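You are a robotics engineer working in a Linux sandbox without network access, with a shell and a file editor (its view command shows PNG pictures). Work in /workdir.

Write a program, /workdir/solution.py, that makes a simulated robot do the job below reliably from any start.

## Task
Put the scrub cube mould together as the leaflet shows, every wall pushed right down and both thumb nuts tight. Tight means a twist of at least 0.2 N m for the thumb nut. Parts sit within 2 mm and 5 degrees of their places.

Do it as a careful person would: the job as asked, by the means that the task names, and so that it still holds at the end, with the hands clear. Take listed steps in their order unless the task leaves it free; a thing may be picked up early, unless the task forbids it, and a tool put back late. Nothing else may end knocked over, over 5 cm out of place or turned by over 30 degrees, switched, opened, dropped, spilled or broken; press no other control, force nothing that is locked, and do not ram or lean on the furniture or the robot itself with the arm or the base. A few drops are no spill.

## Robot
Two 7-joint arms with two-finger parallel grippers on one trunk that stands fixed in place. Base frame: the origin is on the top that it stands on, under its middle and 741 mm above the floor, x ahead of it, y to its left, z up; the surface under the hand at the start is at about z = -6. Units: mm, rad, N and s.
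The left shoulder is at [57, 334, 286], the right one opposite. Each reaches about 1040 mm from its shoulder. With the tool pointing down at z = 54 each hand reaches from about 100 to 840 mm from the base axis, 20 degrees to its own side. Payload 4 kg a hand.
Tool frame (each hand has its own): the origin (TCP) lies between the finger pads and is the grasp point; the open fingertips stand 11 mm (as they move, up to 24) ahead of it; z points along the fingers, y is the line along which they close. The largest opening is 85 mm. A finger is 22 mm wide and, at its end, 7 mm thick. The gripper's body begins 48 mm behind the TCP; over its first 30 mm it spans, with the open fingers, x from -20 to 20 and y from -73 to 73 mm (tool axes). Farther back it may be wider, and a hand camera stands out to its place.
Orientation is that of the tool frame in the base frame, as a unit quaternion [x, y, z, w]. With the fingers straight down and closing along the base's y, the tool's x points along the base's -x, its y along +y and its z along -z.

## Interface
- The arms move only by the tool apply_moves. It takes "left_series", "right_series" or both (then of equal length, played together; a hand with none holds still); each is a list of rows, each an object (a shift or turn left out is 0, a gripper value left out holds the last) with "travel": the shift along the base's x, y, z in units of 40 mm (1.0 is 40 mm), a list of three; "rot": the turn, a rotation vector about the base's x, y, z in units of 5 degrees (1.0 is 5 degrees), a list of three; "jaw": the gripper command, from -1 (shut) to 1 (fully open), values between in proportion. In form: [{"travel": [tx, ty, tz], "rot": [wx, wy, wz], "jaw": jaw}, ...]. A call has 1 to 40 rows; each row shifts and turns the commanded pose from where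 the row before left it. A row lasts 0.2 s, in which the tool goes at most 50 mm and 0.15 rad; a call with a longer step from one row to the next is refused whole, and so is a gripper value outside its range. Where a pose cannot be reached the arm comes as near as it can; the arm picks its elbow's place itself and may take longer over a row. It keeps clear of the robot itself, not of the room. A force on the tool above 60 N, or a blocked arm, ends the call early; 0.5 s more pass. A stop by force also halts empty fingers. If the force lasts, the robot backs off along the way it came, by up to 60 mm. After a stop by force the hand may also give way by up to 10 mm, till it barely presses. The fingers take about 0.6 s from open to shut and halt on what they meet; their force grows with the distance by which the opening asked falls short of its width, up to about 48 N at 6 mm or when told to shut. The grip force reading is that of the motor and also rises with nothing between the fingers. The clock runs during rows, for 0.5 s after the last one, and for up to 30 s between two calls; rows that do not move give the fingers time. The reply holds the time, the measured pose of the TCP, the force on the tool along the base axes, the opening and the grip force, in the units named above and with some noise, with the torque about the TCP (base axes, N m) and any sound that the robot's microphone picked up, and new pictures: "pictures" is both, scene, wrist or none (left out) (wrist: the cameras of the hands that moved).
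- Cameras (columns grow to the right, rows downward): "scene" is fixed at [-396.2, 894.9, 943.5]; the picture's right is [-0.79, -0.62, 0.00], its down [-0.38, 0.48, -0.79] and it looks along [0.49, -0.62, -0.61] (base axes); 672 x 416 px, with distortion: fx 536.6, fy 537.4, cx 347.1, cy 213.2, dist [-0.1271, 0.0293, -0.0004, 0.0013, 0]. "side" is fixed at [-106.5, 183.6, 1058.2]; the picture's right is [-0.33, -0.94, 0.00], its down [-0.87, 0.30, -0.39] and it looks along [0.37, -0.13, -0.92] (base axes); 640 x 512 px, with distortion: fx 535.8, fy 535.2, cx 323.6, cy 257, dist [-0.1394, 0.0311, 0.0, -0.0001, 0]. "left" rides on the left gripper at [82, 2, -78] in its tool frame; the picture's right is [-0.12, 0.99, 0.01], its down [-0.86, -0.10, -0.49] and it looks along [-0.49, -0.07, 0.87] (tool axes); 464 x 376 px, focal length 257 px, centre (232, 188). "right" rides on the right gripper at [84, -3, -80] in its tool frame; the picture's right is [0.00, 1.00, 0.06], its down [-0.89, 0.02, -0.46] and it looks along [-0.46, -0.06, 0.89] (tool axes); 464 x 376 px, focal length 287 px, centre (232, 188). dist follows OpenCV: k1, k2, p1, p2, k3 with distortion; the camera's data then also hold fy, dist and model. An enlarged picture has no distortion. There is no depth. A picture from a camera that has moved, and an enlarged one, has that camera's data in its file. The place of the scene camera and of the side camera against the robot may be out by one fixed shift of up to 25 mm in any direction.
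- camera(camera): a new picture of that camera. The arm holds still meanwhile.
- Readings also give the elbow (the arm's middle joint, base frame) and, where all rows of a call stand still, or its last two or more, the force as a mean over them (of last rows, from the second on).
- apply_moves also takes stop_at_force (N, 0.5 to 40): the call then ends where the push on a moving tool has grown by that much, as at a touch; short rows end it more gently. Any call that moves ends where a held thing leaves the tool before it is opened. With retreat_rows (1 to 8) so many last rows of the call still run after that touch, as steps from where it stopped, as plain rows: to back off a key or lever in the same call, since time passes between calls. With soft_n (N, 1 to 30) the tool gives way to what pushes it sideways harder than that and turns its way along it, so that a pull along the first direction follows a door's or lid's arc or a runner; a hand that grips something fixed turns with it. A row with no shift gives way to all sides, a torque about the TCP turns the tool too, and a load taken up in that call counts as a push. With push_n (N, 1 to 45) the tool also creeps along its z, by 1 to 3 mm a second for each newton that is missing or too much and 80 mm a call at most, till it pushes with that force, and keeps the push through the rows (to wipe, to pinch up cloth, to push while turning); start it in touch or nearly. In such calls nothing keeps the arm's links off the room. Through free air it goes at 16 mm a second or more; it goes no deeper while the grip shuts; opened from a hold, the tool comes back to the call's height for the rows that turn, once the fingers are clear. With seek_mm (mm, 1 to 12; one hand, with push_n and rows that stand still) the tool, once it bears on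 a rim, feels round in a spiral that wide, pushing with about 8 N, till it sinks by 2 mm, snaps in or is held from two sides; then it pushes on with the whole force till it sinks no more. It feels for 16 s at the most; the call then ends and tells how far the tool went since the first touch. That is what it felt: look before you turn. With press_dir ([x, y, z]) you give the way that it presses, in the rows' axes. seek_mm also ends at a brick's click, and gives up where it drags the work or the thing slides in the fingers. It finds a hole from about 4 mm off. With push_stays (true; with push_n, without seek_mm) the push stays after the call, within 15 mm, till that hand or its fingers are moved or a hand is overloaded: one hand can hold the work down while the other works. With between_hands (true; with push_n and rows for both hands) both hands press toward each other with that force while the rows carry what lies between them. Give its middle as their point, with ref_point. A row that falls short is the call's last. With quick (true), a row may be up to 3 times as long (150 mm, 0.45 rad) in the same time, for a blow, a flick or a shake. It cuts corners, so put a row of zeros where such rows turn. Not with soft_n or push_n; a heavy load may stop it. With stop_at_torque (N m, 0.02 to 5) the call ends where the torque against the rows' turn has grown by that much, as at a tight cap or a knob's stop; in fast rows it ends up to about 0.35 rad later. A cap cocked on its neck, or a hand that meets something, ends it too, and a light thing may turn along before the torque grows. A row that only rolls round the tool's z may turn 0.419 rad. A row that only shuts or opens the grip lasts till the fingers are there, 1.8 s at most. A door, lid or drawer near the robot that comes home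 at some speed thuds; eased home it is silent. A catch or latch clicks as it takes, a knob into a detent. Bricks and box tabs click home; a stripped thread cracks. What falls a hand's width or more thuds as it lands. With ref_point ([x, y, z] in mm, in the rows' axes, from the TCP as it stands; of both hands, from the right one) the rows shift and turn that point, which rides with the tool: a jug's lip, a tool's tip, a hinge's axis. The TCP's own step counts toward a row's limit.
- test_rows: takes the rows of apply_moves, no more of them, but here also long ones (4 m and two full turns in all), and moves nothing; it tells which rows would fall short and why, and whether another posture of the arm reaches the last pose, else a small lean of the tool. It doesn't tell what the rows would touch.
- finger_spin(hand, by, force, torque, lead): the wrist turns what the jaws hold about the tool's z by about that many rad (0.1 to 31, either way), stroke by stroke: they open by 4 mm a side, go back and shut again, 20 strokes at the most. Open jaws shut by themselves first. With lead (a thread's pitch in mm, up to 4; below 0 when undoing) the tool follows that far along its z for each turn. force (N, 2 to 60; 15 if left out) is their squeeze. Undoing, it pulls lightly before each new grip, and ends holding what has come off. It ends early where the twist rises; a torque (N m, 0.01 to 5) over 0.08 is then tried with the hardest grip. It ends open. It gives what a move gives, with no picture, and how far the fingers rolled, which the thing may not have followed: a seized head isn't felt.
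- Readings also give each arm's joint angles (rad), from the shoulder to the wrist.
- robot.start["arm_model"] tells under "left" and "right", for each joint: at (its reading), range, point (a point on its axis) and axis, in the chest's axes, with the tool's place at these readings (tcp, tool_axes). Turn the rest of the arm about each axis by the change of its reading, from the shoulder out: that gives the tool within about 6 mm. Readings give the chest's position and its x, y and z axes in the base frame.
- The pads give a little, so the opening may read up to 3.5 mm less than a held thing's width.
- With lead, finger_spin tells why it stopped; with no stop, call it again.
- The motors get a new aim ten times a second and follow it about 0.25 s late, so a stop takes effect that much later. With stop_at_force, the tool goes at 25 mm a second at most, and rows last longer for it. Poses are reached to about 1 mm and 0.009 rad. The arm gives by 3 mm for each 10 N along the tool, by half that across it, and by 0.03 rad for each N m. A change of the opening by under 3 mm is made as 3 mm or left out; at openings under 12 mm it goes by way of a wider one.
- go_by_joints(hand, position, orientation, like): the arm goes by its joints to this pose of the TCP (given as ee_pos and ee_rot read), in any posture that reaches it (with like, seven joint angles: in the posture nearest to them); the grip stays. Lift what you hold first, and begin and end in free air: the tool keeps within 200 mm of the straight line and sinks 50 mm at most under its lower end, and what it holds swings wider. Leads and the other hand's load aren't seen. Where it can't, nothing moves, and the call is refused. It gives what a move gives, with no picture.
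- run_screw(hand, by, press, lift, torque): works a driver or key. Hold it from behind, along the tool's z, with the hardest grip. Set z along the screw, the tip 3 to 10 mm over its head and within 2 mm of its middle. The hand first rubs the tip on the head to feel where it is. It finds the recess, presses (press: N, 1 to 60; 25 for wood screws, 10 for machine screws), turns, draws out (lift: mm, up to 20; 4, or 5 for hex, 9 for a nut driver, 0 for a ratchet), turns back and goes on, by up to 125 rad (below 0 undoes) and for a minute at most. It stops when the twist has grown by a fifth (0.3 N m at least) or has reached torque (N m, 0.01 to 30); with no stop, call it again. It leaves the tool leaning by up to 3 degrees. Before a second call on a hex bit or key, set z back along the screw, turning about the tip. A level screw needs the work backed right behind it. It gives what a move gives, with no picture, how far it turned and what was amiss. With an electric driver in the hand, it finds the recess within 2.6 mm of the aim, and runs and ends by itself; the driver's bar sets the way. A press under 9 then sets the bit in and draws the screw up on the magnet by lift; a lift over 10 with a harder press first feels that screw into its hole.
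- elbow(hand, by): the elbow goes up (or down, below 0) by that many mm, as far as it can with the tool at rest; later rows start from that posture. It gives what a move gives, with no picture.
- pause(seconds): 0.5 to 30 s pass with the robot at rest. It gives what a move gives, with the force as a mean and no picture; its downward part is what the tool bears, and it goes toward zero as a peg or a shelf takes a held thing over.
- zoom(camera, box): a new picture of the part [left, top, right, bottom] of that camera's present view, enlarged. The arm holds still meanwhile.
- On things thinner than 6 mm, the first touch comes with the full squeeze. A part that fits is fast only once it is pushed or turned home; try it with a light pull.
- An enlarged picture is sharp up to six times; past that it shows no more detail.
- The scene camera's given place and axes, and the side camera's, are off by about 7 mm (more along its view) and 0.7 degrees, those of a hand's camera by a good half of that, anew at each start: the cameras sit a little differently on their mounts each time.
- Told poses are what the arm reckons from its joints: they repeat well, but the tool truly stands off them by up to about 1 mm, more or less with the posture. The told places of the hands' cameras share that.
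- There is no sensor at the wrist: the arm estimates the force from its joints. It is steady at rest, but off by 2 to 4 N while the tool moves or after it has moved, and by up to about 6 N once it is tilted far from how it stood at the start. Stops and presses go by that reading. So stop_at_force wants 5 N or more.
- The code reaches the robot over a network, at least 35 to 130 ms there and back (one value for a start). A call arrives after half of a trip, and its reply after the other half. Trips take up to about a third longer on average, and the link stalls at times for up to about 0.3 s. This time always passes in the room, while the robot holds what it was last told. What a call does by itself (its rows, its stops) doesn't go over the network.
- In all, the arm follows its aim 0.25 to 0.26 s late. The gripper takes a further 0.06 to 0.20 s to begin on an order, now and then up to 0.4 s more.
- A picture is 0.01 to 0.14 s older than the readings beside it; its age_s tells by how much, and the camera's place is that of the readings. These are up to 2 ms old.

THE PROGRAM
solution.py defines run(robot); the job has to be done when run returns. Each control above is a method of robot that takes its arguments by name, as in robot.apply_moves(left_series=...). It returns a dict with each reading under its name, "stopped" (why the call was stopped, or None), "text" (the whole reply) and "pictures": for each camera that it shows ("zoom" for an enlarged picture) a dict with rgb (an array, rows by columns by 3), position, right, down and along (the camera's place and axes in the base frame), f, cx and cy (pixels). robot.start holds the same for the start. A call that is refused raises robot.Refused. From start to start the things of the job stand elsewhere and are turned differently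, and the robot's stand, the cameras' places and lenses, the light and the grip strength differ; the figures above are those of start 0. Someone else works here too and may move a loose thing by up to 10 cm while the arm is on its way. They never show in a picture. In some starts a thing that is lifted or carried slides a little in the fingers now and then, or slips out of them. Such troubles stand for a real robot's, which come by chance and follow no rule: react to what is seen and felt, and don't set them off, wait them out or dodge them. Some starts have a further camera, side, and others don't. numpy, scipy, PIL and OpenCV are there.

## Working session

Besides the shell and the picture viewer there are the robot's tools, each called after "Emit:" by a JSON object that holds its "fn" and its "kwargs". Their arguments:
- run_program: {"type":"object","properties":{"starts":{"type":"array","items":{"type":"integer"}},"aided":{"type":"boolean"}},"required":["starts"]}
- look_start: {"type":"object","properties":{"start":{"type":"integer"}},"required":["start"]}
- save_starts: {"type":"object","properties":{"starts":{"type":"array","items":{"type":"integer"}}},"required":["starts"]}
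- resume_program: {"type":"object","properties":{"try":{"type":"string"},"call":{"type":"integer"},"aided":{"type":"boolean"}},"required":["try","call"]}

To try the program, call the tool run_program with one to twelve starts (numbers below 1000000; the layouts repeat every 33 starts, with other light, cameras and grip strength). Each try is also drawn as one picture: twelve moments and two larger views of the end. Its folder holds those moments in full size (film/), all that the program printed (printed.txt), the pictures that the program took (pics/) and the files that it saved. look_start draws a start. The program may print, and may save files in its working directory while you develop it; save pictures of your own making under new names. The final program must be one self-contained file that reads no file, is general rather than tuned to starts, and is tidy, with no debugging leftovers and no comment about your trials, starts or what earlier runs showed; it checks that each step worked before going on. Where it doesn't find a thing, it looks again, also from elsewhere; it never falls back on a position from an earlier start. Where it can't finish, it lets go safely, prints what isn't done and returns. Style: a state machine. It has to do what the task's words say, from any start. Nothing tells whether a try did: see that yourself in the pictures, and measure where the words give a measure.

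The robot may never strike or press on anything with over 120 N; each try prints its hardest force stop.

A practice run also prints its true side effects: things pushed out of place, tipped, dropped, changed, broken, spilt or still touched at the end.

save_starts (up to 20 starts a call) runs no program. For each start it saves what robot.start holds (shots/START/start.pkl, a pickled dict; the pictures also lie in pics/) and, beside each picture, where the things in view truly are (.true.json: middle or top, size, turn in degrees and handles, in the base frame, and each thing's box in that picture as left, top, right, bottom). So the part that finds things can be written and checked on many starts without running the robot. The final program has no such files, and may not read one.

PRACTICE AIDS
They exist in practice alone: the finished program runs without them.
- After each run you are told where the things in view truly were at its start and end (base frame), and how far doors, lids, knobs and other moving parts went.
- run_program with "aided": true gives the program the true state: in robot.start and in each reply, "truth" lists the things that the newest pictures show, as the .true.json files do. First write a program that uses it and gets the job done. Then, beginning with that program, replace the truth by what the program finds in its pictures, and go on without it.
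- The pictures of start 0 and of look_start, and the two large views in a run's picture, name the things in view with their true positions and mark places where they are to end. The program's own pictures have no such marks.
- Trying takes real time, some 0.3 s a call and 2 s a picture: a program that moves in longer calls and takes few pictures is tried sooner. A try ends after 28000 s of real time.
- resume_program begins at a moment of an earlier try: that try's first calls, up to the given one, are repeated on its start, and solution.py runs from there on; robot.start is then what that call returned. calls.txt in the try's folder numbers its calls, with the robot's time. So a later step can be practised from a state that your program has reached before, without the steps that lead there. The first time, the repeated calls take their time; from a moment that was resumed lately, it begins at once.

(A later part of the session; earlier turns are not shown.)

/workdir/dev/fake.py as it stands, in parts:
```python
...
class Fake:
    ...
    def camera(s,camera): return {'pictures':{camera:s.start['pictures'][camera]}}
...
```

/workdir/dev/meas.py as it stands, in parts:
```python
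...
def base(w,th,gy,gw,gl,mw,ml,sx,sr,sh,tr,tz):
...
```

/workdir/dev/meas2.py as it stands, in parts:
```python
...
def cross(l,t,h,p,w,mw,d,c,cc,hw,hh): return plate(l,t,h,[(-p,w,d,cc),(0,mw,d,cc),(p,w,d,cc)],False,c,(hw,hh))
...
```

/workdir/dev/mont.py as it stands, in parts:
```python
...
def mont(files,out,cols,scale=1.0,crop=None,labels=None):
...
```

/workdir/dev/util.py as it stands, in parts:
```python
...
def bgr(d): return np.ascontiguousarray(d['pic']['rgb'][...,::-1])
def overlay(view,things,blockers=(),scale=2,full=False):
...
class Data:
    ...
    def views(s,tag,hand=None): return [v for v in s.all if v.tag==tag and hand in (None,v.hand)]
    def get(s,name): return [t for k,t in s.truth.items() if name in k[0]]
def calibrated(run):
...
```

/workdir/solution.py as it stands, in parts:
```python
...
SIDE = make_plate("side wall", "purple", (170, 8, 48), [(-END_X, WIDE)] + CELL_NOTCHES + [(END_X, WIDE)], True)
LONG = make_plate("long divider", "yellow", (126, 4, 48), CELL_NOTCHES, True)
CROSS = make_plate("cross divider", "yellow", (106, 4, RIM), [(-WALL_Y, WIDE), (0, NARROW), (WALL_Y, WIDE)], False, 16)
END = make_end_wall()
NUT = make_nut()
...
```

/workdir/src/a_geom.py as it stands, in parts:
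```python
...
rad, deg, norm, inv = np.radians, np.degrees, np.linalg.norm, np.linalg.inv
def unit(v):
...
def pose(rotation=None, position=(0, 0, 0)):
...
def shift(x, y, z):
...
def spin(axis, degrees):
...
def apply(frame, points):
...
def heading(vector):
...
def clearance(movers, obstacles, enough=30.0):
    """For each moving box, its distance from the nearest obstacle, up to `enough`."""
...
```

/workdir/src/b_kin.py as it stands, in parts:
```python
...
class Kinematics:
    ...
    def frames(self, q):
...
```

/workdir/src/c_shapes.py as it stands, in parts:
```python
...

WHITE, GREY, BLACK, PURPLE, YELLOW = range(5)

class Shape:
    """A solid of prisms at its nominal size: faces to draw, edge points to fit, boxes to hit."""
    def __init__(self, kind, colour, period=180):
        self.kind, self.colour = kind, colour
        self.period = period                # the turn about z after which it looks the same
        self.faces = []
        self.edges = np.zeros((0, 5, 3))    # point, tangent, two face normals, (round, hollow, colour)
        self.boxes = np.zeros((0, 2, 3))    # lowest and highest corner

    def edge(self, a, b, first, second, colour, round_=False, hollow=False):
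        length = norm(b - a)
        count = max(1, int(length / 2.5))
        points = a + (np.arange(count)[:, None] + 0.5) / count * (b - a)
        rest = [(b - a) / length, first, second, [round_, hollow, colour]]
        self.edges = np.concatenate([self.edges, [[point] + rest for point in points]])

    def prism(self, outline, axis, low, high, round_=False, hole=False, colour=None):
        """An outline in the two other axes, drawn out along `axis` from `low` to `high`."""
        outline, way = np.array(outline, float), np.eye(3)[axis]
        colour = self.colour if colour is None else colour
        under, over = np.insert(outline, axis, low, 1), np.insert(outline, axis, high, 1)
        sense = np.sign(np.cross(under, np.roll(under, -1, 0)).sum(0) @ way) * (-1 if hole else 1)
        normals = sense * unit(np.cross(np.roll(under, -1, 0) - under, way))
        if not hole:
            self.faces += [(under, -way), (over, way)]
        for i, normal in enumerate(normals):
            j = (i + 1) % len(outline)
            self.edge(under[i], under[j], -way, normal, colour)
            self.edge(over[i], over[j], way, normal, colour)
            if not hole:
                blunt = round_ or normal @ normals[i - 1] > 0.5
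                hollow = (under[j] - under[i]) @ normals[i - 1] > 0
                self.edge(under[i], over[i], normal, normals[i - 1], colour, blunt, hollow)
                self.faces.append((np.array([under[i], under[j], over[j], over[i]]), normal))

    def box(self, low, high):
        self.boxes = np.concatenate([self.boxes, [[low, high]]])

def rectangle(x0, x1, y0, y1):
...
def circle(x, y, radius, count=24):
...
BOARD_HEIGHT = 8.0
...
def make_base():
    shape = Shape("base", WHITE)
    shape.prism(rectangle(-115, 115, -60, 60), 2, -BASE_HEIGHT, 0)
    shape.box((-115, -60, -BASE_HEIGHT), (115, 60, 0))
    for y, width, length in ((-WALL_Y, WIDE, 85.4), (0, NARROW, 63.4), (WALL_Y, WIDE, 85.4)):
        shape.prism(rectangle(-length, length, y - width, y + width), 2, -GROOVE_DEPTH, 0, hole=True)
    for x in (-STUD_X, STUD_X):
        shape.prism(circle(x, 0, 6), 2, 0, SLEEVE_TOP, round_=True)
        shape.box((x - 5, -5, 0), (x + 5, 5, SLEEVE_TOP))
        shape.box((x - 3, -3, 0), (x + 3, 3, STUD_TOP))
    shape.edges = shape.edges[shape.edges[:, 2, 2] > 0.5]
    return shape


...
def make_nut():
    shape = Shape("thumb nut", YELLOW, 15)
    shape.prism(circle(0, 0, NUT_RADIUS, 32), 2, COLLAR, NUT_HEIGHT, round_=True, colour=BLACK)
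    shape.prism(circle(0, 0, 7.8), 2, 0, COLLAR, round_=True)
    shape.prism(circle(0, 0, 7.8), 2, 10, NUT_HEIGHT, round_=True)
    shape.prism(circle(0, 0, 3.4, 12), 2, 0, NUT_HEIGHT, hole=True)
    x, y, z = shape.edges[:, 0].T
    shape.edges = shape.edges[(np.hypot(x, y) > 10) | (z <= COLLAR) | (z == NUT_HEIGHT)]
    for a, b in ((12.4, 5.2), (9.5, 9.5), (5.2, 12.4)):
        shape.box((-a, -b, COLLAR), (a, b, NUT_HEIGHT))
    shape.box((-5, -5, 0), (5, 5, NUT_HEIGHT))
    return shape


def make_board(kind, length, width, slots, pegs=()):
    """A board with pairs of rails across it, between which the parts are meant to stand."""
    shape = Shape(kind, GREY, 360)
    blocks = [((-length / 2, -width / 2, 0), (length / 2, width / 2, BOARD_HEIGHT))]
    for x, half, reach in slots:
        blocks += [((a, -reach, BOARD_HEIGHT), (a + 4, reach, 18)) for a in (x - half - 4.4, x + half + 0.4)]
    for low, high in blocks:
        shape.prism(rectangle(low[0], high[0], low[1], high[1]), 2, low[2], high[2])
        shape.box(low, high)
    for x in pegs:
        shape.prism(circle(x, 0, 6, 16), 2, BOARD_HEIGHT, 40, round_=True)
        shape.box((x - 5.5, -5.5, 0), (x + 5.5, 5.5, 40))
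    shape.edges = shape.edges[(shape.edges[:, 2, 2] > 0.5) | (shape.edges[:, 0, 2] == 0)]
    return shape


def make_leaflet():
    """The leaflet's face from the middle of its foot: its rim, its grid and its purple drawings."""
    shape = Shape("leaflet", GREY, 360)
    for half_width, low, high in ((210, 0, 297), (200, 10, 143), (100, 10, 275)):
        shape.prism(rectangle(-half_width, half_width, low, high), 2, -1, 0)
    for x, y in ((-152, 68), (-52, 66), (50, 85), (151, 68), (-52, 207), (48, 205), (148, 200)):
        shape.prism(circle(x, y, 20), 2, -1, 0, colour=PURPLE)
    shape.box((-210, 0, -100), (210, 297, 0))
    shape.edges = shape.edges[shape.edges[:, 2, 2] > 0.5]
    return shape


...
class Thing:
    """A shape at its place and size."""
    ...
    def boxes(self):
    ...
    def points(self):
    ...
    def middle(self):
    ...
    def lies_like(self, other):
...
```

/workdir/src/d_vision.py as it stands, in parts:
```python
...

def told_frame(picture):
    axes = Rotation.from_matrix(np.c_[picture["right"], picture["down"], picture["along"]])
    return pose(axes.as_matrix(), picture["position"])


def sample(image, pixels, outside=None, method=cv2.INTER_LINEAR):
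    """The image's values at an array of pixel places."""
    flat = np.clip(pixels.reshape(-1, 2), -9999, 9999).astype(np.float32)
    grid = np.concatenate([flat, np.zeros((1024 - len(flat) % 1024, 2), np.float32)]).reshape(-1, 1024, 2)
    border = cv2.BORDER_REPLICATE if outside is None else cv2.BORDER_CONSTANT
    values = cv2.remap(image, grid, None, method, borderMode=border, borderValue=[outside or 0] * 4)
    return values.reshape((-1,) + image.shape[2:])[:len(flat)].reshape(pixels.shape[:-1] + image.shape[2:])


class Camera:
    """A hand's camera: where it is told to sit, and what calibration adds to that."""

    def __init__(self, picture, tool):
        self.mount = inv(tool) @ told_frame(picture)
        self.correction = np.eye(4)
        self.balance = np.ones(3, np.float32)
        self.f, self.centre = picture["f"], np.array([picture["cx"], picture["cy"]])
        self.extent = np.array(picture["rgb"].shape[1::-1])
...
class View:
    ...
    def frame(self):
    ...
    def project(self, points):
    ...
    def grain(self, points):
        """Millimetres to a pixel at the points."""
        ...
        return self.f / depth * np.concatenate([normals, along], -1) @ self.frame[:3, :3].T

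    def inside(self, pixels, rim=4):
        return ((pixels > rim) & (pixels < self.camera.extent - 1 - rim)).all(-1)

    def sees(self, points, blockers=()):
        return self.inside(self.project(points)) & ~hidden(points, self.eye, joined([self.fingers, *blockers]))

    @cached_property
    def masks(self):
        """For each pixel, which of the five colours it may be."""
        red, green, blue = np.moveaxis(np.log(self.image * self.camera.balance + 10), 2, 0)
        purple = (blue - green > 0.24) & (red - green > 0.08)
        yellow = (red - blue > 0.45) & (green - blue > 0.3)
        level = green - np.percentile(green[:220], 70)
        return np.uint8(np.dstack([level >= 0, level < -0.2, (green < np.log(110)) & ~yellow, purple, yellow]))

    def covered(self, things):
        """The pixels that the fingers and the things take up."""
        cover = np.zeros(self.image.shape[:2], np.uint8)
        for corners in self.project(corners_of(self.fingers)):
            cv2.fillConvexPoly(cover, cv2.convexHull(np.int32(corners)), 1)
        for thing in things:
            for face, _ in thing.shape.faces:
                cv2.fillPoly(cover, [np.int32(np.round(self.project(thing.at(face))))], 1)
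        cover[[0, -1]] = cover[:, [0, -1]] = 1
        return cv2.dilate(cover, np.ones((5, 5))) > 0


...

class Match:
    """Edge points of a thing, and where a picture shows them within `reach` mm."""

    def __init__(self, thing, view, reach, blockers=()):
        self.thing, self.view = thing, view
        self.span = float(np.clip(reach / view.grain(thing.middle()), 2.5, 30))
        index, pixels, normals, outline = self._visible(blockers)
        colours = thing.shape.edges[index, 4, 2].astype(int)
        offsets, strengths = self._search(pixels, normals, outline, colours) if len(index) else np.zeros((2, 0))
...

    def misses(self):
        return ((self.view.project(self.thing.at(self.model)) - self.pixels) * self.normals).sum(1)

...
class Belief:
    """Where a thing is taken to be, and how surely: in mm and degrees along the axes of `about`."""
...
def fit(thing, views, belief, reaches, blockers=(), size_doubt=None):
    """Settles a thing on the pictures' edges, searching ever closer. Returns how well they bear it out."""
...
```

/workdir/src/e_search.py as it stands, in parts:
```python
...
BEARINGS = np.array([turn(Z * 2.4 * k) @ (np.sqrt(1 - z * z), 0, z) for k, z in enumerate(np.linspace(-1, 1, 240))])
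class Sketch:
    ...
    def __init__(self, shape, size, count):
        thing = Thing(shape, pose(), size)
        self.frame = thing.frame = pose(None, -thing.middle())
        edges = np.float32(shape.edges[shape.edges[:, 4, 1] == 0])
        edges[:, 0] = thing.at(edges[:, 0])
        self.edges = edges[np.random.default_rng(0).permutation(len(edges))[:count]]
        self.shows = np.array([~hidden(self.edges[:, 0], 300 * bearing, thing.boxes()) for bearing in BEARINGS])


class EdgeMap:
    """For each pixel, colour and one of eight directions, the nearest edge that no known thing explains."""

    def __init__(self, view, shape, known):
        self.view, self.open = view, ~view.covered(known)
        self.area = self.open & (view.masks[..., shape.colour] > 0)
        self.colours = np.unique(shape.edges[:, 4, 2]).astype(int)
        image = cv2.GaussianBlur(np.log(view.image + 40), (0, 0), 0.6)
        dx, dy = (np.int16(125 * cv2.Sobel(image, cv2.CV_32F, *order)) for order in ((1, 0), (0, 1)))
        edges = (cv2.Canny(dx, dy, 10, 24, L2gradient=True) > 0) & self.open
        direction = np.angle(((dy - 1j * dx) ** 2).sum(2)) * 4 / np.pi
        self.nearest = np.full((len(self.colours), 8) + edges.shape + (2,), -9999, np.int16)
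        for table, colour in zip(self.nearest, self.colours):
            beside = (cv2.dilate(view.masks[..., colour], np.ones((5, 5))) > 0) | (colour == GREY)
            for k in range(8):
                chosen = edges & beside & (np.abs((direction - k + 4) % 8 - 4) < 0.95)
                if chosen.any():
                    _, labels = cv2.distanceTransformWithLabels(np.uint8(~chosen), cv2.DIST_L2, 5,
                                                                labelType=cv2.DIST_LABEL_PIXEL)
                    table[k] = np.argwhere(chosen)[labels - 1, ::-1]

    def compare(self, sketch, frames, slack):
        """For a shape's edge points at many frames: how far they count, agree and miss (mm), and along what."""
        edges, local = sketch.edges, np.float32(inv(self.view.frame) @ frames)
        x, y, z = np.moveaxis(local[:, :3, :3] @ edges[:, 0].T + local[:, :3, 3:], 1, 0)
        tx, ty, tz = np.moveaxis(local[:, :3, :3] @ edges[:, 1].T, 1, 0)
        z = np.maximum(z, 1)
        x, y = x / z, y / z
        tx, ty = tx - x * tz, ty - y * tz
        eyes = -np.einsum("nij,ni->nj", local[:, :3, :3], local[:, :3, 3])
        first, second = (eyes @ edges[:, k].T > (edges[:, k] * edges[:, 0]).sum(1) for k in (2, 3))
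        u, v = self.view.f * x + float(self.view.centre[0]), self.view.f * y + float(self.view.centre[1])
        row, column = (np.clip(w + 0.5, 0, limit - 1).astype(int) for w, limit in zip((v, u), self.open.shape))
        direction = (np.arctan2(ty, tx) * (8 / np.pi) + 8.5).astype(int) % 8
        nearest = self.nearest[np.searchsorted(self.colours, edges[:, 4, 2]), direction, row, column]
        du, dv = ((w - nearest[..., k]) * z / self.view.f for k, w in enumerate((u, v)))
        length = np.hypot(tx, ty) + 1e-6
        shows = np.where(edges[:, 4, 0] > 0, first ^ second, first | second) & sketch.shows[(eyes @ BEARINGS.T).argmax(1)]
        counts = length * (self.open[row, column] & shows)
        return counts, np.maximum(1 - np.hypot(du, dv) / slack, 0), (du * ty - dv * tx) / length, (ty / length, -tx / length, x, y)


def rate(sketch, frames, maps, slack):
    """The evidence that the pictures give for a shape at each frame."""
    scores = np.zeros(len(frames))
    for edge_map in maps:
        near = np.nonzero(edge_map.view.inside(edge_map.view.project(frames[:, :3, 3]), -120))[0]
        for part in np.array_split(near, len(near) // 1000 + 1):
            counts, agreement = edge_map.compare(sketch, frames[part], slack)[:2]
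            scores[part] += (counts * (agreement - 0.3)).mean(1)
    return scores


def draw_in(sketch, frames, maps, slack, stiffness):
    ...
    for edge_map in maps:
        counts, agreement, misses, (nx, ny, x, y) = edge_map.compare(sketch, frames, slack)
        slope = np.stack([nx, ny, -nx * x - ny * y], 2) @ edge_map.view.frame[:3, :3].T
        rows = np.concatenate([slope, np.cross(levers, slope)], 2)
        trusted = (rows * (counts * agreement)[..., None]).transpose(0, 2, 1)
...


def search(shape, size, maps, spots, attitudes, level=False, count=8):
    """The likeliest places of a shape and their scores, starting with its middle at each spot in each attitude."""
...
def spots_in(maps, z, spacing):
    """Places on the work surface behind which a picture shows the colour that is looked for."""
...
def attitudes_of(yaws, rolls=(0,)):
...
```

View /workdir/start0/pics/000_side.png

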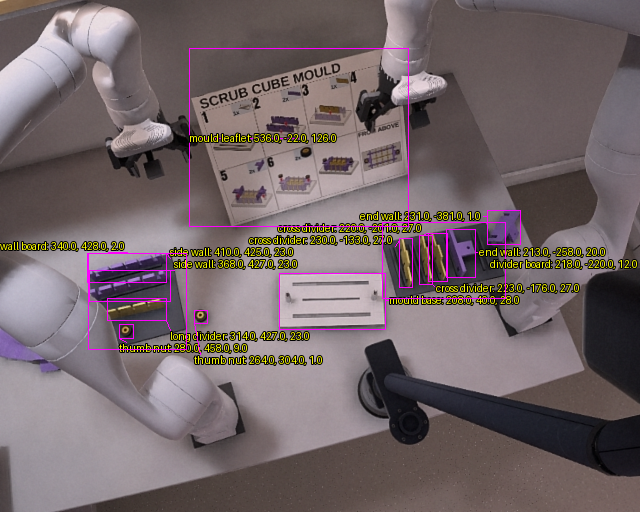

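```bash
cd /workdir && nproc && cat > dev/t8.py <<'EOF'
import sys,time; sys.path.insert(0,'/workdir/dev')
from util import *
from e_search import *
from multiprocessing import Pool
ROLLS={SIDE:range(0,181,30),LONG:range(0,181,30),CROSS:range(0,181,30),END:range(0,360,30),NUT:(0,45,90,135,180)}
def tilt(c): return deg(np.arccos(np.clip(c.frame[2,2],-1,1)))
def body(t):
    b=t.boxes(); w=b[:,4].prod(1); r=np.random.default_rng(0); i=r.choice(len(b),300,p=w/w.sum())
    return b[i,3]+np.einsum('ni,nij->nj',r.uniform(-.85,.85,(300,3))*b[i,4],b[i,:3])
def fill(t,V,bl):
    p=body(t); a=[]; cols=np.unique(t.shape.edges[:,4,2]).astype(int)
    for v in V:
        s=v.sees(p,bl); a+=list(sample(v.masks,v.project(p[s]),method=cv2.INTER_NEAREST)[:,cols].max(1)) if s.any() else []
    return np.mean(a) if a else 0
def one(s):
    out=[f'== {s}']; D=calibrated(f'009_start{s}')
    for tag,bsh,shapes in (('wb',BOARDS[0],(SIDE,LONG,CROSS,END,NUT)),('db',BOARDS[1],(SIDE,LONG,CROSS,END,NUT))):
        V=D.views(tag); known=[D.base]
        maps=[EdgeMap(v,bsh,known) for v in V]; T=D.get(bsh.kind)[0]
        C=search(bsh,D.size,maps,spots_in(maps,D.table+Thing(bsh,pose(),D.size).middle()[2],18),attitudes_of(range(0,360,10)),True,3)
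        out.append(f" {tag} board "+str([(round(float(v),2),round(fit(c,V,Belief(c,(5,5,1),(.1,.1,3)),(3,2,1)).share,2),round(norm(c.middle()-T['centre'])),round((heading(c.frame[:3,0])-T['yaw'])%360)) for c,v in C.items()]))
        bl=[D.base.boxes(),list(C)[0].boxes()]; R=[]
        for sh in shapes:
            maps=[EdgeMap(v,sh,known) for v in V]; sp=spots_in(maps,D.table+(14 if sh is NUT else 26),6 if sh is NUT else 12)
            if not len(sp): continue
            for c,v in search(sh,D.size,maps,sp,attitudes_of(range(0,360,45 if sh is NUT else 15),ROLLS[sh])).items():
                r=fit(c,V,Belief(c,4,8),(3,2,1),bl); T=min(D.get(sh.kind),key=lambda t:norm(c.middle()-t['centre']))
                R.append((c,v,r,norm(c.middle()-T['centre'])<3 and abs(tilt(c)-T['tilt'])<6))
        good=[]
        for c,v,r,ok in R:
            if ok and not any(c.lies_like(g) for g in good): good.append(c)
        for sh in shapes:
            o=[]
            for c,v,r,ok in R:
                if c.shape is not sh or (ok and c not in good): continue
                f=fill(c,V,bl); low=c.points()[:,2].min()-D.table
                if ok:
                    r2=fit(c,V,Belief(c,4,8),(2,1),bl+[g.boxes() for g in good if g is not c]); o.append(f"*{v:.2f}/{r.share:.2f}>{r2.share:.2f}/{f:.2f}")
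                elif -3<low<20 and f>.7 and not any(clearance(c.boxes(),g.boxes()).min()<-1.5 for g in good): o.append(f"!{v:.2f}/{r.share:.2f}/{f:.2f}/{r.tried}")
                elif -3<low<20 and f>.8 and r.share>.55: o.append(f"({v:.2f}/{r.share:.2f}/{f:.2f})")
            if o: out.append(f"   {sh.kind[:5]} "+' '.join(o))
    return '\n'.join(out)
if __name__=='__main__':
    for o in Pool(4).imap(one,map(int,sys.argv[1:])): print(o)
EOF
export OMP_NUM_THREADS=1 OPENBLAS_NUM_THREADS=1; time python dev/t8.py 2 5 9 11 13 14 15 28 | sed 's/0\././g'
```

```text
2
== 2
 wb board [(-.11, .35, 34, 89), (-.13, .36, 18, 94), (-.14, .31, 49, 93)]
   side  *.26/.79>.79/.68 !.21/.56/.91/838 !.09/.47/.88/723 !.08/.52/.87/581 !.08/.50/.90/610
   long  *.27/.70>.68/.59
   end w !.06/.46/.74/595 !.04/.44/.70/562 !.02/.45/.77/576
   thumb !.05/.89/1.00/79 !.04/.65/1.00/71 !.04/.65/1.00/67 !.03/.77/1.00/85 !.03/.87/1.00/76 !.02/.48/.99/36 !.02/.59/.99/41 !.02/.46/1.00/72
 db board [(.02, .64, 1, 359), (-.1, .46, 34, 179), (-.11, .42, 130, 359)]
   long  !-.12/.26/.81/362
   cross *.07/.83>.83/.94 *-.09/.42>.50/.93
   end w *.46/.94>.94/1.00 (.26/.63/.96) *.04/.59>.62/.82
   thumb !-.04/.21/1.00/55 !-.04/.25/1.00/138 !-.04/.19/1.00/146 !-.04/.13/1.00/94 !-.05/.24/.99/113
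== 5
 wb board [(.09, .46, 45, 90), (.04, .42, 76, 90), (.01, .45, 29, 90)]
   side  *.34/.72>.69/1.00 (.26/.62/.98) *.26/.86>.85/.99 (.26/.64/.98) (.25/.56/.98) (.24/.66/.97) (.21/.67/.94)
   long  *.49/.77>.78/.95 (.25/.65/.94)
   thumb *.09/.77>.79/1.00 !.07/.55/1.00/188 (.05/.56/1.00) !.03/.51/1.00/168
 db board [(-.06, .5, 6, 0), (-.06, .49, 103, 0), (-.07, .37, 119, 0)]
   cross *.17/.82>.83/.98 *.09/.49>.52/.74 *.00/.78>.80/1.00
   end w *.40/.88>.88/1.00 *.09/.91>.91/1.00 (.01/.56/.91)
   thumb !-.05/.19/.98/157
== 9
 wb board [(.33, .65, 0, 90), (.05, .5, 18, 90), (-.11, .44, 40, 90)]
   side  *.38/.83>.84/.99 *.22/.88>.88/.98 (.11/.58/.94) (.11/.56/.87) (.10/.58/.93) (.09/.56/.85) (.03/.72/.98)
   long  *.55/.93>.93/.99 (.35/.78/.98) (.34/.79/.84) (.23/.69/.81) (.22/.68/.84)
   thumb *.17/.84>.85/1.00 *.16/.93>.94/1.00 (.07/.66/1.00) (.06/.65/1.00) (-.01/.60/1.00)
 db board [(.16, .59, 3, 0), (.05, .47, 73, 180), (-.01, .45, 16, 180)]
   long  (-.11/.60/.83)
   cross *.27/.87>.87/.97 *.21/.89>.88/.99 *.11/.66>.68/.99
   end w *.41/.95>.95/1.00 *.39/.95>.94/1.00 (.07/.70/1.00) (-.02/.63/1.00)
== 11
 wb board [(-.05, .43, 42, 90), (-.19, .36, 49, 90), (-.21, .27, 62, 90)]
   side  *.32/.90>.90/.97 *.21/.72>.78/.71 (.14/.58/.92)
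   long  *.50/.87>.88/.98 (.31/.75/.98)
   thumb *.21/.91>.89/1.00 !.13/.57/1.00/168 !.03/.52/1.00/153 !.03/.51/1.00/178 !.03/.43/1.00/176
 db board [(-.08, .4, 109, 359), (-.13, .48, 5, 0), (-.14, .37, 57, 177)]
   long  !-.05/.44/.71/507
   cross *.05/.76>.77/.95 !-.05/.41/.87/509
   end w *.42/.89>.88/.99 *.19/.87>.87/1.00 (.06/.67/.96) (.01/.57/.99) !-.02/.32/.90/30
   thumb !-.04/.40/1.00/176 !-.04/.27/1.00/174 !-.05/.32/1.00/165 !-.05/.32/1.00/178 !-.05/.29/1.00/206
== 13
 wb board [(.02, .56, 5, 90), (-.06, .45, 7, 90), (-.11, .41, 55, 90)]
   side  *.36/.89>.90/.83 *.34/.91>.92/.99 (.18/.72/.99) (.14/.63/.88) (.13/.78/.97) (.07/.59/.97)
   long  *.32/.66>.66/.50
   end w (.15/.60/.83) (.14/.56/.81) (.11/.56/.81)
   thumb *.25/.93>.92/1.00 *.15/.92>.92/1.00
 db board [(.02, .39, 121, 0), (-.02, .47, 51, 0), (-.02, .4, 78, 180)]
   cross *.09/.60>.66/.96 *-.02/.60>.61/.90 *-.07/.46>.44/1.00 !-.11/.25/.76/537
   end w *.54/.92>.92/.99
== 14
 wb board [(-.03, .35, 62, 272), (-.07, .37, 31, 85), (-.08, .35, 64, 273)]
   side  *.33/.87>.89/1.00 (.19/.59/.97) (.17/.63/.87) (.15/.68/.93) (.13/.60/.91) (.13/.61/.90) !.11/.46/.74/881 (.11/.61/.88)
   long  *.06/.59>.59/.68
   end w (.12/.58/.82) !.07/.48/.78/588 !-.03/.38/.73/575
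   thumb !.16/.61/1.00/182 !.15/.50/1.00/196 !.12/.39/1.00/193 !.10/.56/1.00/175 !.09/.59/1.00/182 !.06/.68/1.00/184 !.06/.47/1.00/196 !.05/.40/1.00/212
 db board [(-.11, .36, 105, 4), (-.12, .39, 88, 2), (-.13, .38, 70, 182)]
   long  !.04/.54/.84/486 !-.05/.50/.83/485 !-.06/.48/.81/528 !-.08/.48/.80/541 !-.09/.35/.80/560
   cross *.23/.77>.77/.98 *-.02/.62>.66/.73 !-.06/.52/.95/449 !-.09/.54/.98/496
   end w *.37/.83>.83/.99
== 15
 wb board [(-.05, .54, 20, 90), (-.13, .38, 3, 91), (-.14, .37, 75, 89)]
   side  !.19/.68/.91/376 !.16/.72/.94/475 !.15/.62/.92/289 !.15/.64/.91/384 !.15/.58/.92/439 !.14/.52/.92/372 !.13/.55/.91/466 *.09/.83>.83/.97
   long  *.30/.70>.70/.99 (.12/.57/.81) (.05/.56/.86)
   cross (.11/.63/.98)
   thumb *.15/.93>.95/1.00 !.06/.52/1.00/220 !.01/.45/1.00/193 !-.03/.42/1.00/183
 db board [(.09, .48, 99, 360), (.08, .4, 61, 180), (.02, .44, 7, 180)]
   side  (.11/.56/.84) (.10/.59/.85)
   long  !-.07/.35/.90/464 !-.08/.32/.83/475
   cross *.29/.62>.85/.93 !-.04/.50/.96/490 !-.06/.37/.98/434 !-.09/.46/.93/526
   end w *.44/.81>.81/1.00 *.41/.86>.86/1.00 (.05/.57/.84) (.02/.56/.98)
   thumb !.01/.19/1.00/163 !-.02/.29/1.00/156 !-.02/.29/1.00/152 !-.03/.20/1.00/135
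== 28
 wb board [(.29, .63, 2, 90), (-.06, .41, 71, 271), (-.12, .49, 2, 270)]
   side  !.16/.63/.95/391 !.12/.60/.94/477
   long  *.47/.88>.87/.98
   end w !.13/.54/.76/508 !.11/.53/.81/525 !.08/.47/.79/459 !.07/.42/.81/497 !.06/.41/.79/354 !.05/.38/.81/491 !.05/.34/.80/498 !.04/.34/.78/489
   thumb *.18/.88>.88/1.00 !.17/.56/1.00/210 !.05/.55/1.00/193 !.02/.45/1.00/211 !.02/.54/1.00/195
 db board [(.21, .65, 122, 180), (-.04, .31, 122, 182), (-.06, .29, 125, 175)]
   cross *.28/.73>.71/.97 *.17/.68>.67/.95 *.16/.75>.84/1.00
   end w *.44/.80>.81/.98 (.27/.60/.99) *.18/.58>.57/.98
real	1m2.175s
user	1m59.086s
sys	0m2.246s
```

```bash
cd /workdir && cat > /tmp/v.py <<'EOF'
import sys; sys.path.insert(0,'/workdir/dev')
from util import *
ims=[]
for s,tag in ((14,'db'),(28,'wb'),(15,'db')):
    D=calibrated(f'009_start{s}')
    ims+=[bgr(v.d) for v in D.views(tag)]
mont(ims,'/tmp/m.png',3)
EOF
python /tmp/v.py
```

```text
(no output)
```

View /tmp/m.png

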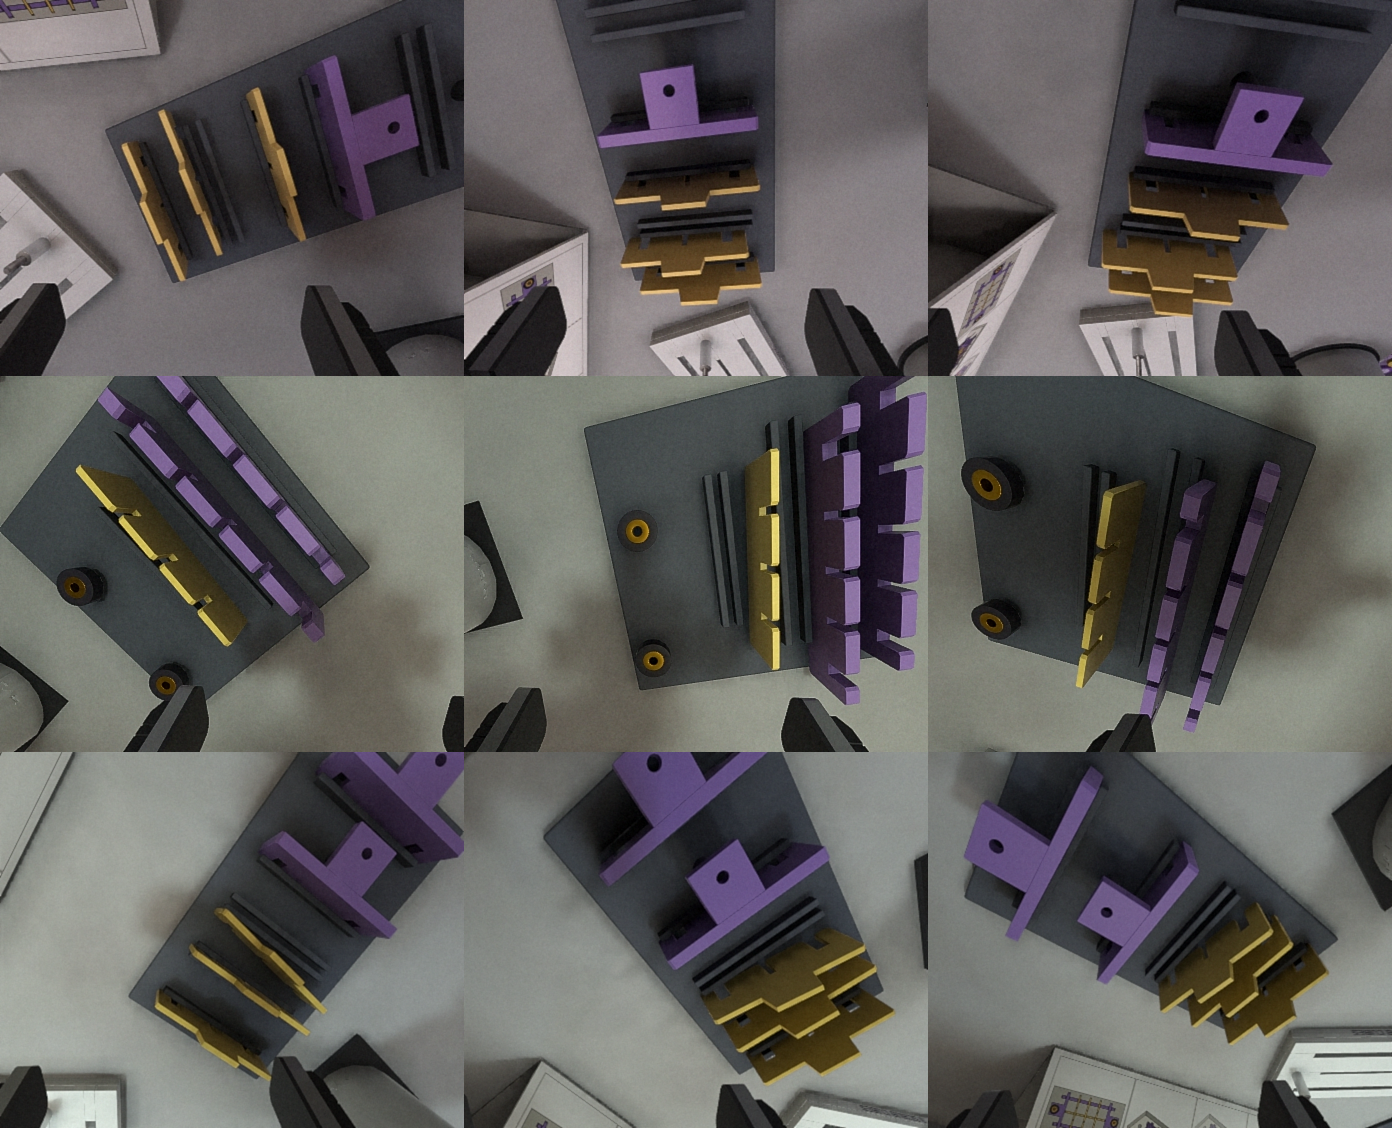

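```bash
cd /workdir && cp -r src /tmp/src_v1 && python - <<'EOF'
import re
p='src/c_shapes.py'; s=open(p).read()
s=s.replace("WHITE, GREY, BLACK, PURPLE, YELLOW = range(5)","LIGHT, DARK, PURPLE, YELLOW = range(4)")
s=s.replace('Shape("base", WHITE)','Shape("base", LIGHT)').replace("colour=BLACK","colour=DARK").replace("Shape(kind, GREY, 360)","Shape(kind, DARK, 360)").replace('Shape("leaflet", GREY, 360)','Shape("leaflet", LIGHT, 360)')
s=s.replace("""        length = norm(b - a)
        count = max(1, int(length / 2.5))
""","""        count = max(1, int(norm(b - a) / 2.5))
""").replace("rest = [(b - a) / length, first,","rest = [unit(np.cross(first, second)), first,")
s=s.replace("""        shape.prism(rectangle(low[0], high[0], low[1], high[1]), 2, low[2], high[2])
""","""        shape.prism(rectangle(low[0], high[0], low[1], high[1]), 2, low[2], high[2], colour=LIGHT if low[2] else DARK)
""").replace("""        shape.prism(circle(x, 0, 6, 16), 2, BOARD_HEIGHT, 40, round_=True)
""","")
open(p,'w').write(s)

p='src/d_vision.py'; s=open(p).read()
a=s.index("    @cached_property\n    def masks"); b=s.index("    def covered")
s=s[:a]+'''    @cached_property
    def glow(self):
        """For each pixel, how light, dark, purple and yellow it is."""
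        red, green, blue = np.moveaxis(self.image * self.camera.balance, 2, 0)
        level = 100 * np.log(red + green + blue + 120)
        level -= np.percentile(level[:220], 70)
        chroma = np.maximum([(red + blue) / 2 - green, (red + green) / 2 - blue], 0)
        return np.dstack([level + VIVID, -level - VIVID, *chroma]).astype(np.float32)

'''+s[b:]
s=s.replace("def told_frame","VIVID = 14      # the glow from which a pixel counts as having a colour\n\n\ndef told_frame")
a=s.index("class Match:"); b=s.index("    def misses")
s=s[:a]+'''def senses(edges, eyes, ups):
    """For eyes and upward directions in a shape's frame: +1 or -1 by the side of each edge that glows more, else 0."""
    first, second = (eyes @ edges[:, k].T > (edges[:, k] * edges[:, 0]).sum(1) for k in (2, 3))
    lit = ups @ (edges[:, 2] - edges[:, 3]).T
    crease = first & second & (np.abs(lit) > 0.5) & (edges[:, 4, 2] != DARK)
    return np.float32(first) - second + crease * np.sign(lit), first != second


class Match:
    """Edge points of a thing, and where a picture shows them within `reach` mm."""

    def __init__(self, thing, view, reach, blockers=()):
        self.thing, self.view = thing, view
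        self.span = float(np.clip(reach / view.grain(thing.middle()), 2.5, 30))
        edges, pixels, normals, outline = self._visible(blockers)
        offsets, falls = self._search(pixels, normals, edges[:, 4, 2].astype(int)) if len(edges) else np.zeros((2, 0))
        found = falls > 3
        self.tried = len(edges)
        self.model, self.outline = edges[found, 0], outline[found]
        self.pixels = (pixels + normals * offsets[:, None])[found]
        self.normals, self.weights = normals[found], np.minimum(falls[found] / VIVID, 1)

    def _visible(self, blockers):
        """The edge points in sight that no other edge crowds, with normals along which the glow falls."""
        thing, view, axes = self.thing, self.view, self.thing.frame[:3, :3]
        sense, outline = senses(thing.shape.edges, apply(inv(thing.frame), view.eye) / thing.size, axes[2])
        index = np.nonzero(sense)[0]
        index = index[view.sees(thing.points()[index], [thing.boxes(), *blockers])]
        edges, points = thing.shape.edges[index], thing.points()[index]
        pixels = view.project(points)
        tangents = unit(view.project(points + 0.1 * edges[:, 1] @ axes.T) - pixels) * sense[index, None]
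        normals = tangents[:, ::-1] * (-1, 1)
        across = np.abs(normals @ pixels.T - (normals * pixels).sum(1, keepdims=True))
        along = np.abs(tangents @ pixels.T - (tangents * pixels).sum(1, keepdims=True))
        i, j = np.nonzero((across < 3) & (along < 1.4 / view.grain(points)[:, None]))
        crowding = ((norm(np.cross(edges[j, 0] - edges[i, 0], edges[i, 1]), axis=1) > 1.2)
                    & (np.abs((normals[i] * normals[j]).sum(1)) > 0.8))
        clear = ~np.isin(np.arange(len(index)), i[crowding])
        return edges[clear], pixels[clear], normals[clear], outline[index][clear]

    def _search(self, pixels, normals, colours):
        """The best change of colour across each edge point: its offset in pixels, and how far the glow falls there."""
        steps, rows = np.arange(-np.ceil(self.span) - 1.5, np.ceil(self.span) + 2, 0.5), np.arange(len(pixels))
        beside = np.multiply.outer((-1, 0, 1), normals[:, None, ::-1] * (1, -1))
        lines = pixels[:, None] + normals[:, None] * steps[:, None] + beside
        change = norm(np.gradient(sample(self.view.image, lines).mean(0), axis=1), axis=2)
        glow = sample(self.view.glow, lines).mean(0)[rows, :, colours]
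        peak = (change >= np.roll(change, 1, 1)) & (change > np.roll(change, -1, 1)) & (np.abs(steps) <= self.span)
        fall = peak * (np.roll(glow, 3, 1) - np.roll(glow, -3, 1))
        best = (np.minimum(fall, 20) * np.exp(-(steps / self.span) ** 2)).argmax(1)
        before, top, after = (change[rows, (best + k) % len(steps)] for k in (-1, 0, 1))
        between = 0.25 * (before - after) / np.minimum(before - 2 * top + after, -1e-6)
        return steps[best] + np.clip(between, -0.5, 0.5), fall[rows, best]

'''+s[b:]
a=s.index("def sample("); b=s.index("class Camera")
s=s[:a]+'''def sample(image, pixels):
    """The image's values at an array of pixel places."""
    grid = np.float32(pixels.reshape((-1,) + pixels.shape[-2:]))
    values = cv2.remap(image, grid, None, cv2.INTER_CUBIC, borderMode=cv2.BORDER_REPLICATE)
    return values.reshape(pixels.shape[:-1] + image.shape[2:])


'''+s[b:]
open(p,'w').write(s)

p='src/c_shapes.py'; s=open(p).read()
s=s.replace("# point, tangent, two face normals, (round, hollow, colour)","# point, tangent, two face normals, colour")
s=s.replace("def edge(self, a, b, first, second, colour, round_=False, hollow=False):","def edge(self, a, b, first, second, colour):").replace("[round_, hollow, colour]","[colour] * 3")
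s=s.replace("""                blunt = round_ or normal @ normals[i - 1] > 0.5
                hollow = (under[j] - under[i]) @ normals[i - 1] > 0
                self.edge(under[i], over[i], normal, normals[i - 1], colour, blunt, hollow)
                self.faces.append((np.array([under[i], under[j], over[j], over[i]]), normal))
""","""                self.faces.append((np.array([under[i], under[j], over[j], over[i]]), normal))
                if (under[j] - under[i]) @ normals[i - 1] < 0:
                    self.edge(under[i], over[i], normal, normals[i - 1], colour)
""").replace(", round_=True","").replace("round_=False, ","")
open(p,'w').write(s)

p='src/e_search.py'; s=open(p).read()
s=s.replace("np.float32(shape.edges[shape.edges[:, 4, 1] == 0])","np.float32(shape.edges)")
a=s.index("class EdgeMap"); b=s.index("def rate")
s=s[:a]+'''class EdgeMap:
    """For each pixel, colour and one of twelve directions, the nearest edge that no known thing explains."""

    def __init__(self, view, shape, known):
        self.view, self.open = view, ~view.covered(known)
        if shape.colour == DARK:
            self.open &= cv2.dilate(view.glow[..., PURPLE:].max(2), np.ones((5, 5))) < VIVID
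        self.area = self.open & (view.glow[..., shape.colour] > VIVID)
        self.colours = np.unique(shape.edges[:, 4, 2]).astype(int)
        self.nearest = np.full((len(self.colours), 12) + self.open.shape + (2,), -9999, np.int16)
        for table, colour in zip(self.nearest, self.colours):
            glow = cv2.GaussianBlur(view.glow[..., colour], (0, 0), 0.6)
            dx, dy = (cv2.Sobel(glow, cv2.CV_32F, *order) for order in ((1, 0), (0, 1)))
            edges = (cv2.Canny(np.int16(dx * 8), np.int16(dy * 8), 110, 240, L2gradient=True) > 0) & self.open
            direction = np.arctan2(dx, -dy) * 6 / np.pi
            for k in range(12):
                chosen = edges & (np.abs((direction - k + 6) % 12 - 6) < 0.85)
                if chosen.any():
                    _, labels = cv2.distanceTransformWithLabels(np.uint8(~chosen), cv2.DIST_L2, 5,
                                                                labelType=cv2.DIST_LABEL_PIXEL)
                    table[k] = np.argwhere(chosen)[labels - 1, ::-1]

    def compare(self, sketch, frames, slack):
        """For a shape's edge points at many frames: how far they count, agree and miss (mm), and along what."""
        edges, local = sketch.edges, np.float32(inv(self.view.frame) @ frames)
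        eyes = -np.einsum("nij,ni->nj", local[:, :3, :3], local[:, :3, 3])
        sense = senses(edges, eyes, np.float32(frames[:, 2, :3]))[0] * sketch.shows[(eyes @ BEARINGS.T).argmax(1)]
        x, y, z = np.moveaxis(local[:, :3, :3] @ edges[:, 0].T + local[:, :3, 3:], 1, 0)
        tx, ty, tz = np.moveaxis(local[:, :3, :3] @ edges[:, 1].T, 1, 0) * sense
        z = np.maximum(z, 1)
        x, y = x / z, y / z
        tx, ty = tx - x * tz, ty - y * tz
        u, v = self.view.f * x + float(self.view.centre[0]), self.view.f * y + float(self.view.centre[1])
        row, column = (np.clip(w + 0.5, 0, limit - 1).astype(int) for w, limit in zip((v, u), self.open.shape))
        direction = (np.arctan2(ty, tx) * (6 / np.pi) + 12.5).astype(int) % 12
        nearest = self.nearest[np.searchsorted(self.colours, edges[:, 4, 2]), direction, row, column]
        du, dv = ((w - nearest[..., k]) * z / self.view.f for k, w in enumerate((u, v)))
        length = np.hypot(tx, ty) + 1e-6
        nx, ny = ty / length, -tx / length
        agreement = np.maximum(1 - np.hypot(du, dv) / slack, 0)
        return length * self.open[row, column], agreement, du * nx + dv * ny, (nx, ny, -nx * x - ny * y)


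'''+s[b:]
s=s.replace("""        counts, agreement, misses, (nx, ny, x, y) = edge_map.compare(sketch, frames, slack)
        slope = np.stack([nx, ny, -nx * x - ny * y], 2) @ edge_map.view.frame[:3, :3].T
""","""        counts, agreement, misses, slope = edge_map.compare(sketch, frames, slack)
        slope = np.stack(slope, 2) @ edge_map.view.frame[:3, :3].T
""")
open(p,'w').write(s)
s=open('dev/t8.py').read()
s=s.replace("list(sample(v.masks,v.project(p[s]),method=cv2.INTER_NEAREST)[:,cols].max(1))","list(sample(v.glow,v.project(p[s]))[:,cols].max(1)>8)")
open('dev/t8.py','w').write(s)
EOF
export OMP_NUM_THREADS=1 OPENBLAS_NUM_THREADS=1; time python dev/t8.py 2 13 14 15 28 | sed 's/0\././g'
```

```text
== 2
 wb board [(.31, .57, 2, 90), (.06, .39, 29, 90), (.01, .36, 45, 90)]
   side  *.27/.87>.87/.88 *.26/.90>.90/.96 (.20/.72/.87) (.15/.71/.94) (.12/.66/.96) (.11/.55/.84)
   long  *.36/.84>.91/.99 (.25/.76/.98)
   cross (.19/.60/.99) (.11/.57/.96) (.10/.57/.98)
   thumb !.05/.70/1.00/68 !.05/.87/1.00/76 (.03/.84/.99) (.03/.63/1.00) *.02/.87>.89/1.00 !.02/.43/1.00/62 !.01/.85/1.00/72 !.01/.43/1.00/60
 db board [(.34, .58, 1, 359), (.08, .35, 19, 359), (.07, .55, 107, 179)]
   long  !.04/.23/.81/84 !.04/.19/.87/39 !.03/.20/.90/33 !.03/.26/.88/30 !.02/.02/.71/101 !.02/.23/.82/32
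   cross *.28/.88>.87/1.00 *.18/.89>.88/.99 *.05/.70>.85/1.00 !.04/.45/.93/77 !.04/.01/.80/61
   end w *.31/.92>.93/1.00 (.19/.64/.96) *.04/.81>.81/.87 (.01/.62/.96)
   thumb !.01/.32/1.00/49 !.01/.23/1.00/45 !.01/.27/1.00/47 !.01/.37/1.00/49 !.01/.30/1.00/49 !.00/.34/1.00/48 !.00/.36/1.00/48 !.00/.25/1.00/49
== 13
 wb board [(.31, .54, 2, 90), (.09, .37, 23, 90), (.08, .39, 13, 90)]
   side  *.28/.89>.90/1.00 *.24/.86>.87/.89 (.19/.76/1.00) (.17/.70/.90) (.17/.61/.93) (.16/.60/.96) (.15/.57/.90)
   long  *.54/.93>.93/1.00 (.40/.82/.99) (.22/.60/.96)
   end w (.03/.55/.86)
   thumb *.27/.91>.89/1.00 *.22/.93>.94/1.00 (.14/.57/1.00)
 db board [(.32, .52, 1, 0), (.04, .35, 64, 0), (.04, .35, 18, 0)]
   long  !-.01/.63/.77/35
   cross *.26/.77>.89/1.00 *.24/.88>.88/.98 *.17/.85>.86/.99 !-.02/.42/.73/89
   end w *.31/.91>.91/.99 !.01/.36/.75/36
   thumb !.02/.52/.91/38 !.02/.41/.92/48 !.01/.42/.92/47 !-.00/.46/.90/40 !-.00/.37/.94/51 !-.01/.39/.90/46 !-.01/.36/.95/47 !-.01/.37/.96/49
== 14
 wb board [(.38, .66, 1, 90), (.28, .49, 28, 90), (.17, .43, 54, 90)]
   side  *.49/.90>.90/1.00 *.34/.89>.89/1.00 (.34/.76/1.00) (.31/.71/.98) (.29/.75/.97) (.29/.68/.99) (.28/.69/.97) (.25/.63/.96)
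   long  *.56/.92>.91/1.00 (.41/.80/1.00) (.37/.78/.91) (.28/.70/.93) (.27/.64/.99) (.23/.60/.88) (.22/.72/.90)
   end w (.17/.57/.91) (.14/.58/.88)
   thumb *.23/.91>.92/1.00 *.22/.93>.93/1.00 (.16/.62/1.00) (.14/.60/1.00) (.10/.64/1.00) (.05/.55/1.00)
 db board [(.22, .52, 3, 0), (.05, .42, 130, 180), (.04, .39, 14, 0)]
   side  !-.00/.00/1.00/5 !-.00/.00/.71/3
   long  !-.02/.33/.76/107
   cross *.24/.89>.89/.96 *.23/.87>.85/1.00 *.13/.78>.86/1.00 !-.02/.36/.87/72 !-.02/.39/.89/53 !-.02/.21/.87/53
   end w *.36/.93>.93/.97 !.00/.62/1.00/13 !-.00/.64/1.00/17
   thumb !-.01/.18/.91/49 !-.01/.26/.86/65 !-.02/.19/.92/45 !-.02/.40/.82/55 !-.02/.29/.98/50
== 15
 wb board [(.25, .52, 2, 90), (.09, .42, 20, 90), (.06, .39, 39, 90)]
   side  *.21/.83>.83/.96 (.14/.66/.90) (.14/.64/.95) *.13/.65>.65/.93 (.12/.56/.90) (.10/.63/.93)
   long  *.36/.81>.81/.99 (.25/.73/.98)
   cross (.11/.58/.99) (.10/.57/.97)
   thumb *.21/.93>.93/1.00 *.15/.91>.93/1.00
 db board [(.05, .31, 46, 0), (.05, .31, 60, 180), (.04, .36, 33, 180)]
   side  (.15/.64/.83)
   long  !-.00/.78/.82/97
   cross *.44/.88>.88/1.00 *.24/.70>.75/.98 *.24/.76>.85/1.00 !-.00/.69/.84/54
   end w *.39/.95>.95/.99 *.37/.85>.85/.99 (.09/.56/.82)
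   thumb !.01/.33/1.00/158
== 28
 wb board [(.35, .56, 2, 90), (.12, .42, 25, 90), (.04, .37, 28, 90)]
   side  *.38/.92>.93/1.00 *.28/.88>.88/.81 (.24/.58/.98) (.23/.62/.95) (.22/.71/.98) (.19/.68/.95)
   long  *.56/.92>.93/1.00 (.39/.79/.99) (.26/.61/.99) (.22/.57/.95)
   thumb *.24/.92>.92/1.00 *.19/.91>.90/1.00 (.17/.63/1.00) (.08/.56/1.00)
 db board [(.35, .54, 1, 0), (.35, .68, 122, 180), (.21, .52, 123, 180)]
   long  (.09/.56/.82)
   cross *.35/.87>.88/.99 *.31/.78>.89/1.00 *.25/.87>.87/.98
   end w *.31/.89>.91/.99 (.17/.61/.99) *.14/.85>.85/.99 (.01/.66/.89)
   thumb !-.05/.22/1.00/133
real	0m43.815s
user	1m14.958s
sys	0m1.047s
```

```bash
cd /workdir && cat > /tmp/v.py <<'EOF'
import sys; sys.path.insert(0,'/workdir/dev')
from util import *
from e_search import *
ims=[]
for s,tag,k,dy,i in ((14,'db',1,0,0),(28,'wb',0,90,1)):
    D=calibrated(f'009_start{s}'); V=D.views(tag); T=D.get(BOARDS[k].kind)[0]
    b=Thing(BOARDS[k],shift(*T['centre'][:2],D.table)@spin(Z,T['yaw']+dy),D.size)
    print(fit(b,V,Belief(b,(5,5,1),(.1,.1,3)),(3,2,1)).share,b.middle(),T['centre'],np.array(T['size'])/D.size,b.frame[2,3]-D.table)
    ims+=[overlay(V[i],[b],scale=2)[40:700,100:800]]
mont(ims,'/tmp/m.png',2,.9)
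EOF
python /tmp/v.py
```

```text
0.5237420269312544 [ 290.99 -256.46   18.31] [292.0, -256.0, 16.0] [260.66 140.35  40.1 ] 1.490423655492993
0.5533381712626996 [306.53 293.84   7.32] [307.0, 294.0, 9.0] [199.08 189.74  17.76] -1.2784874795103116
```

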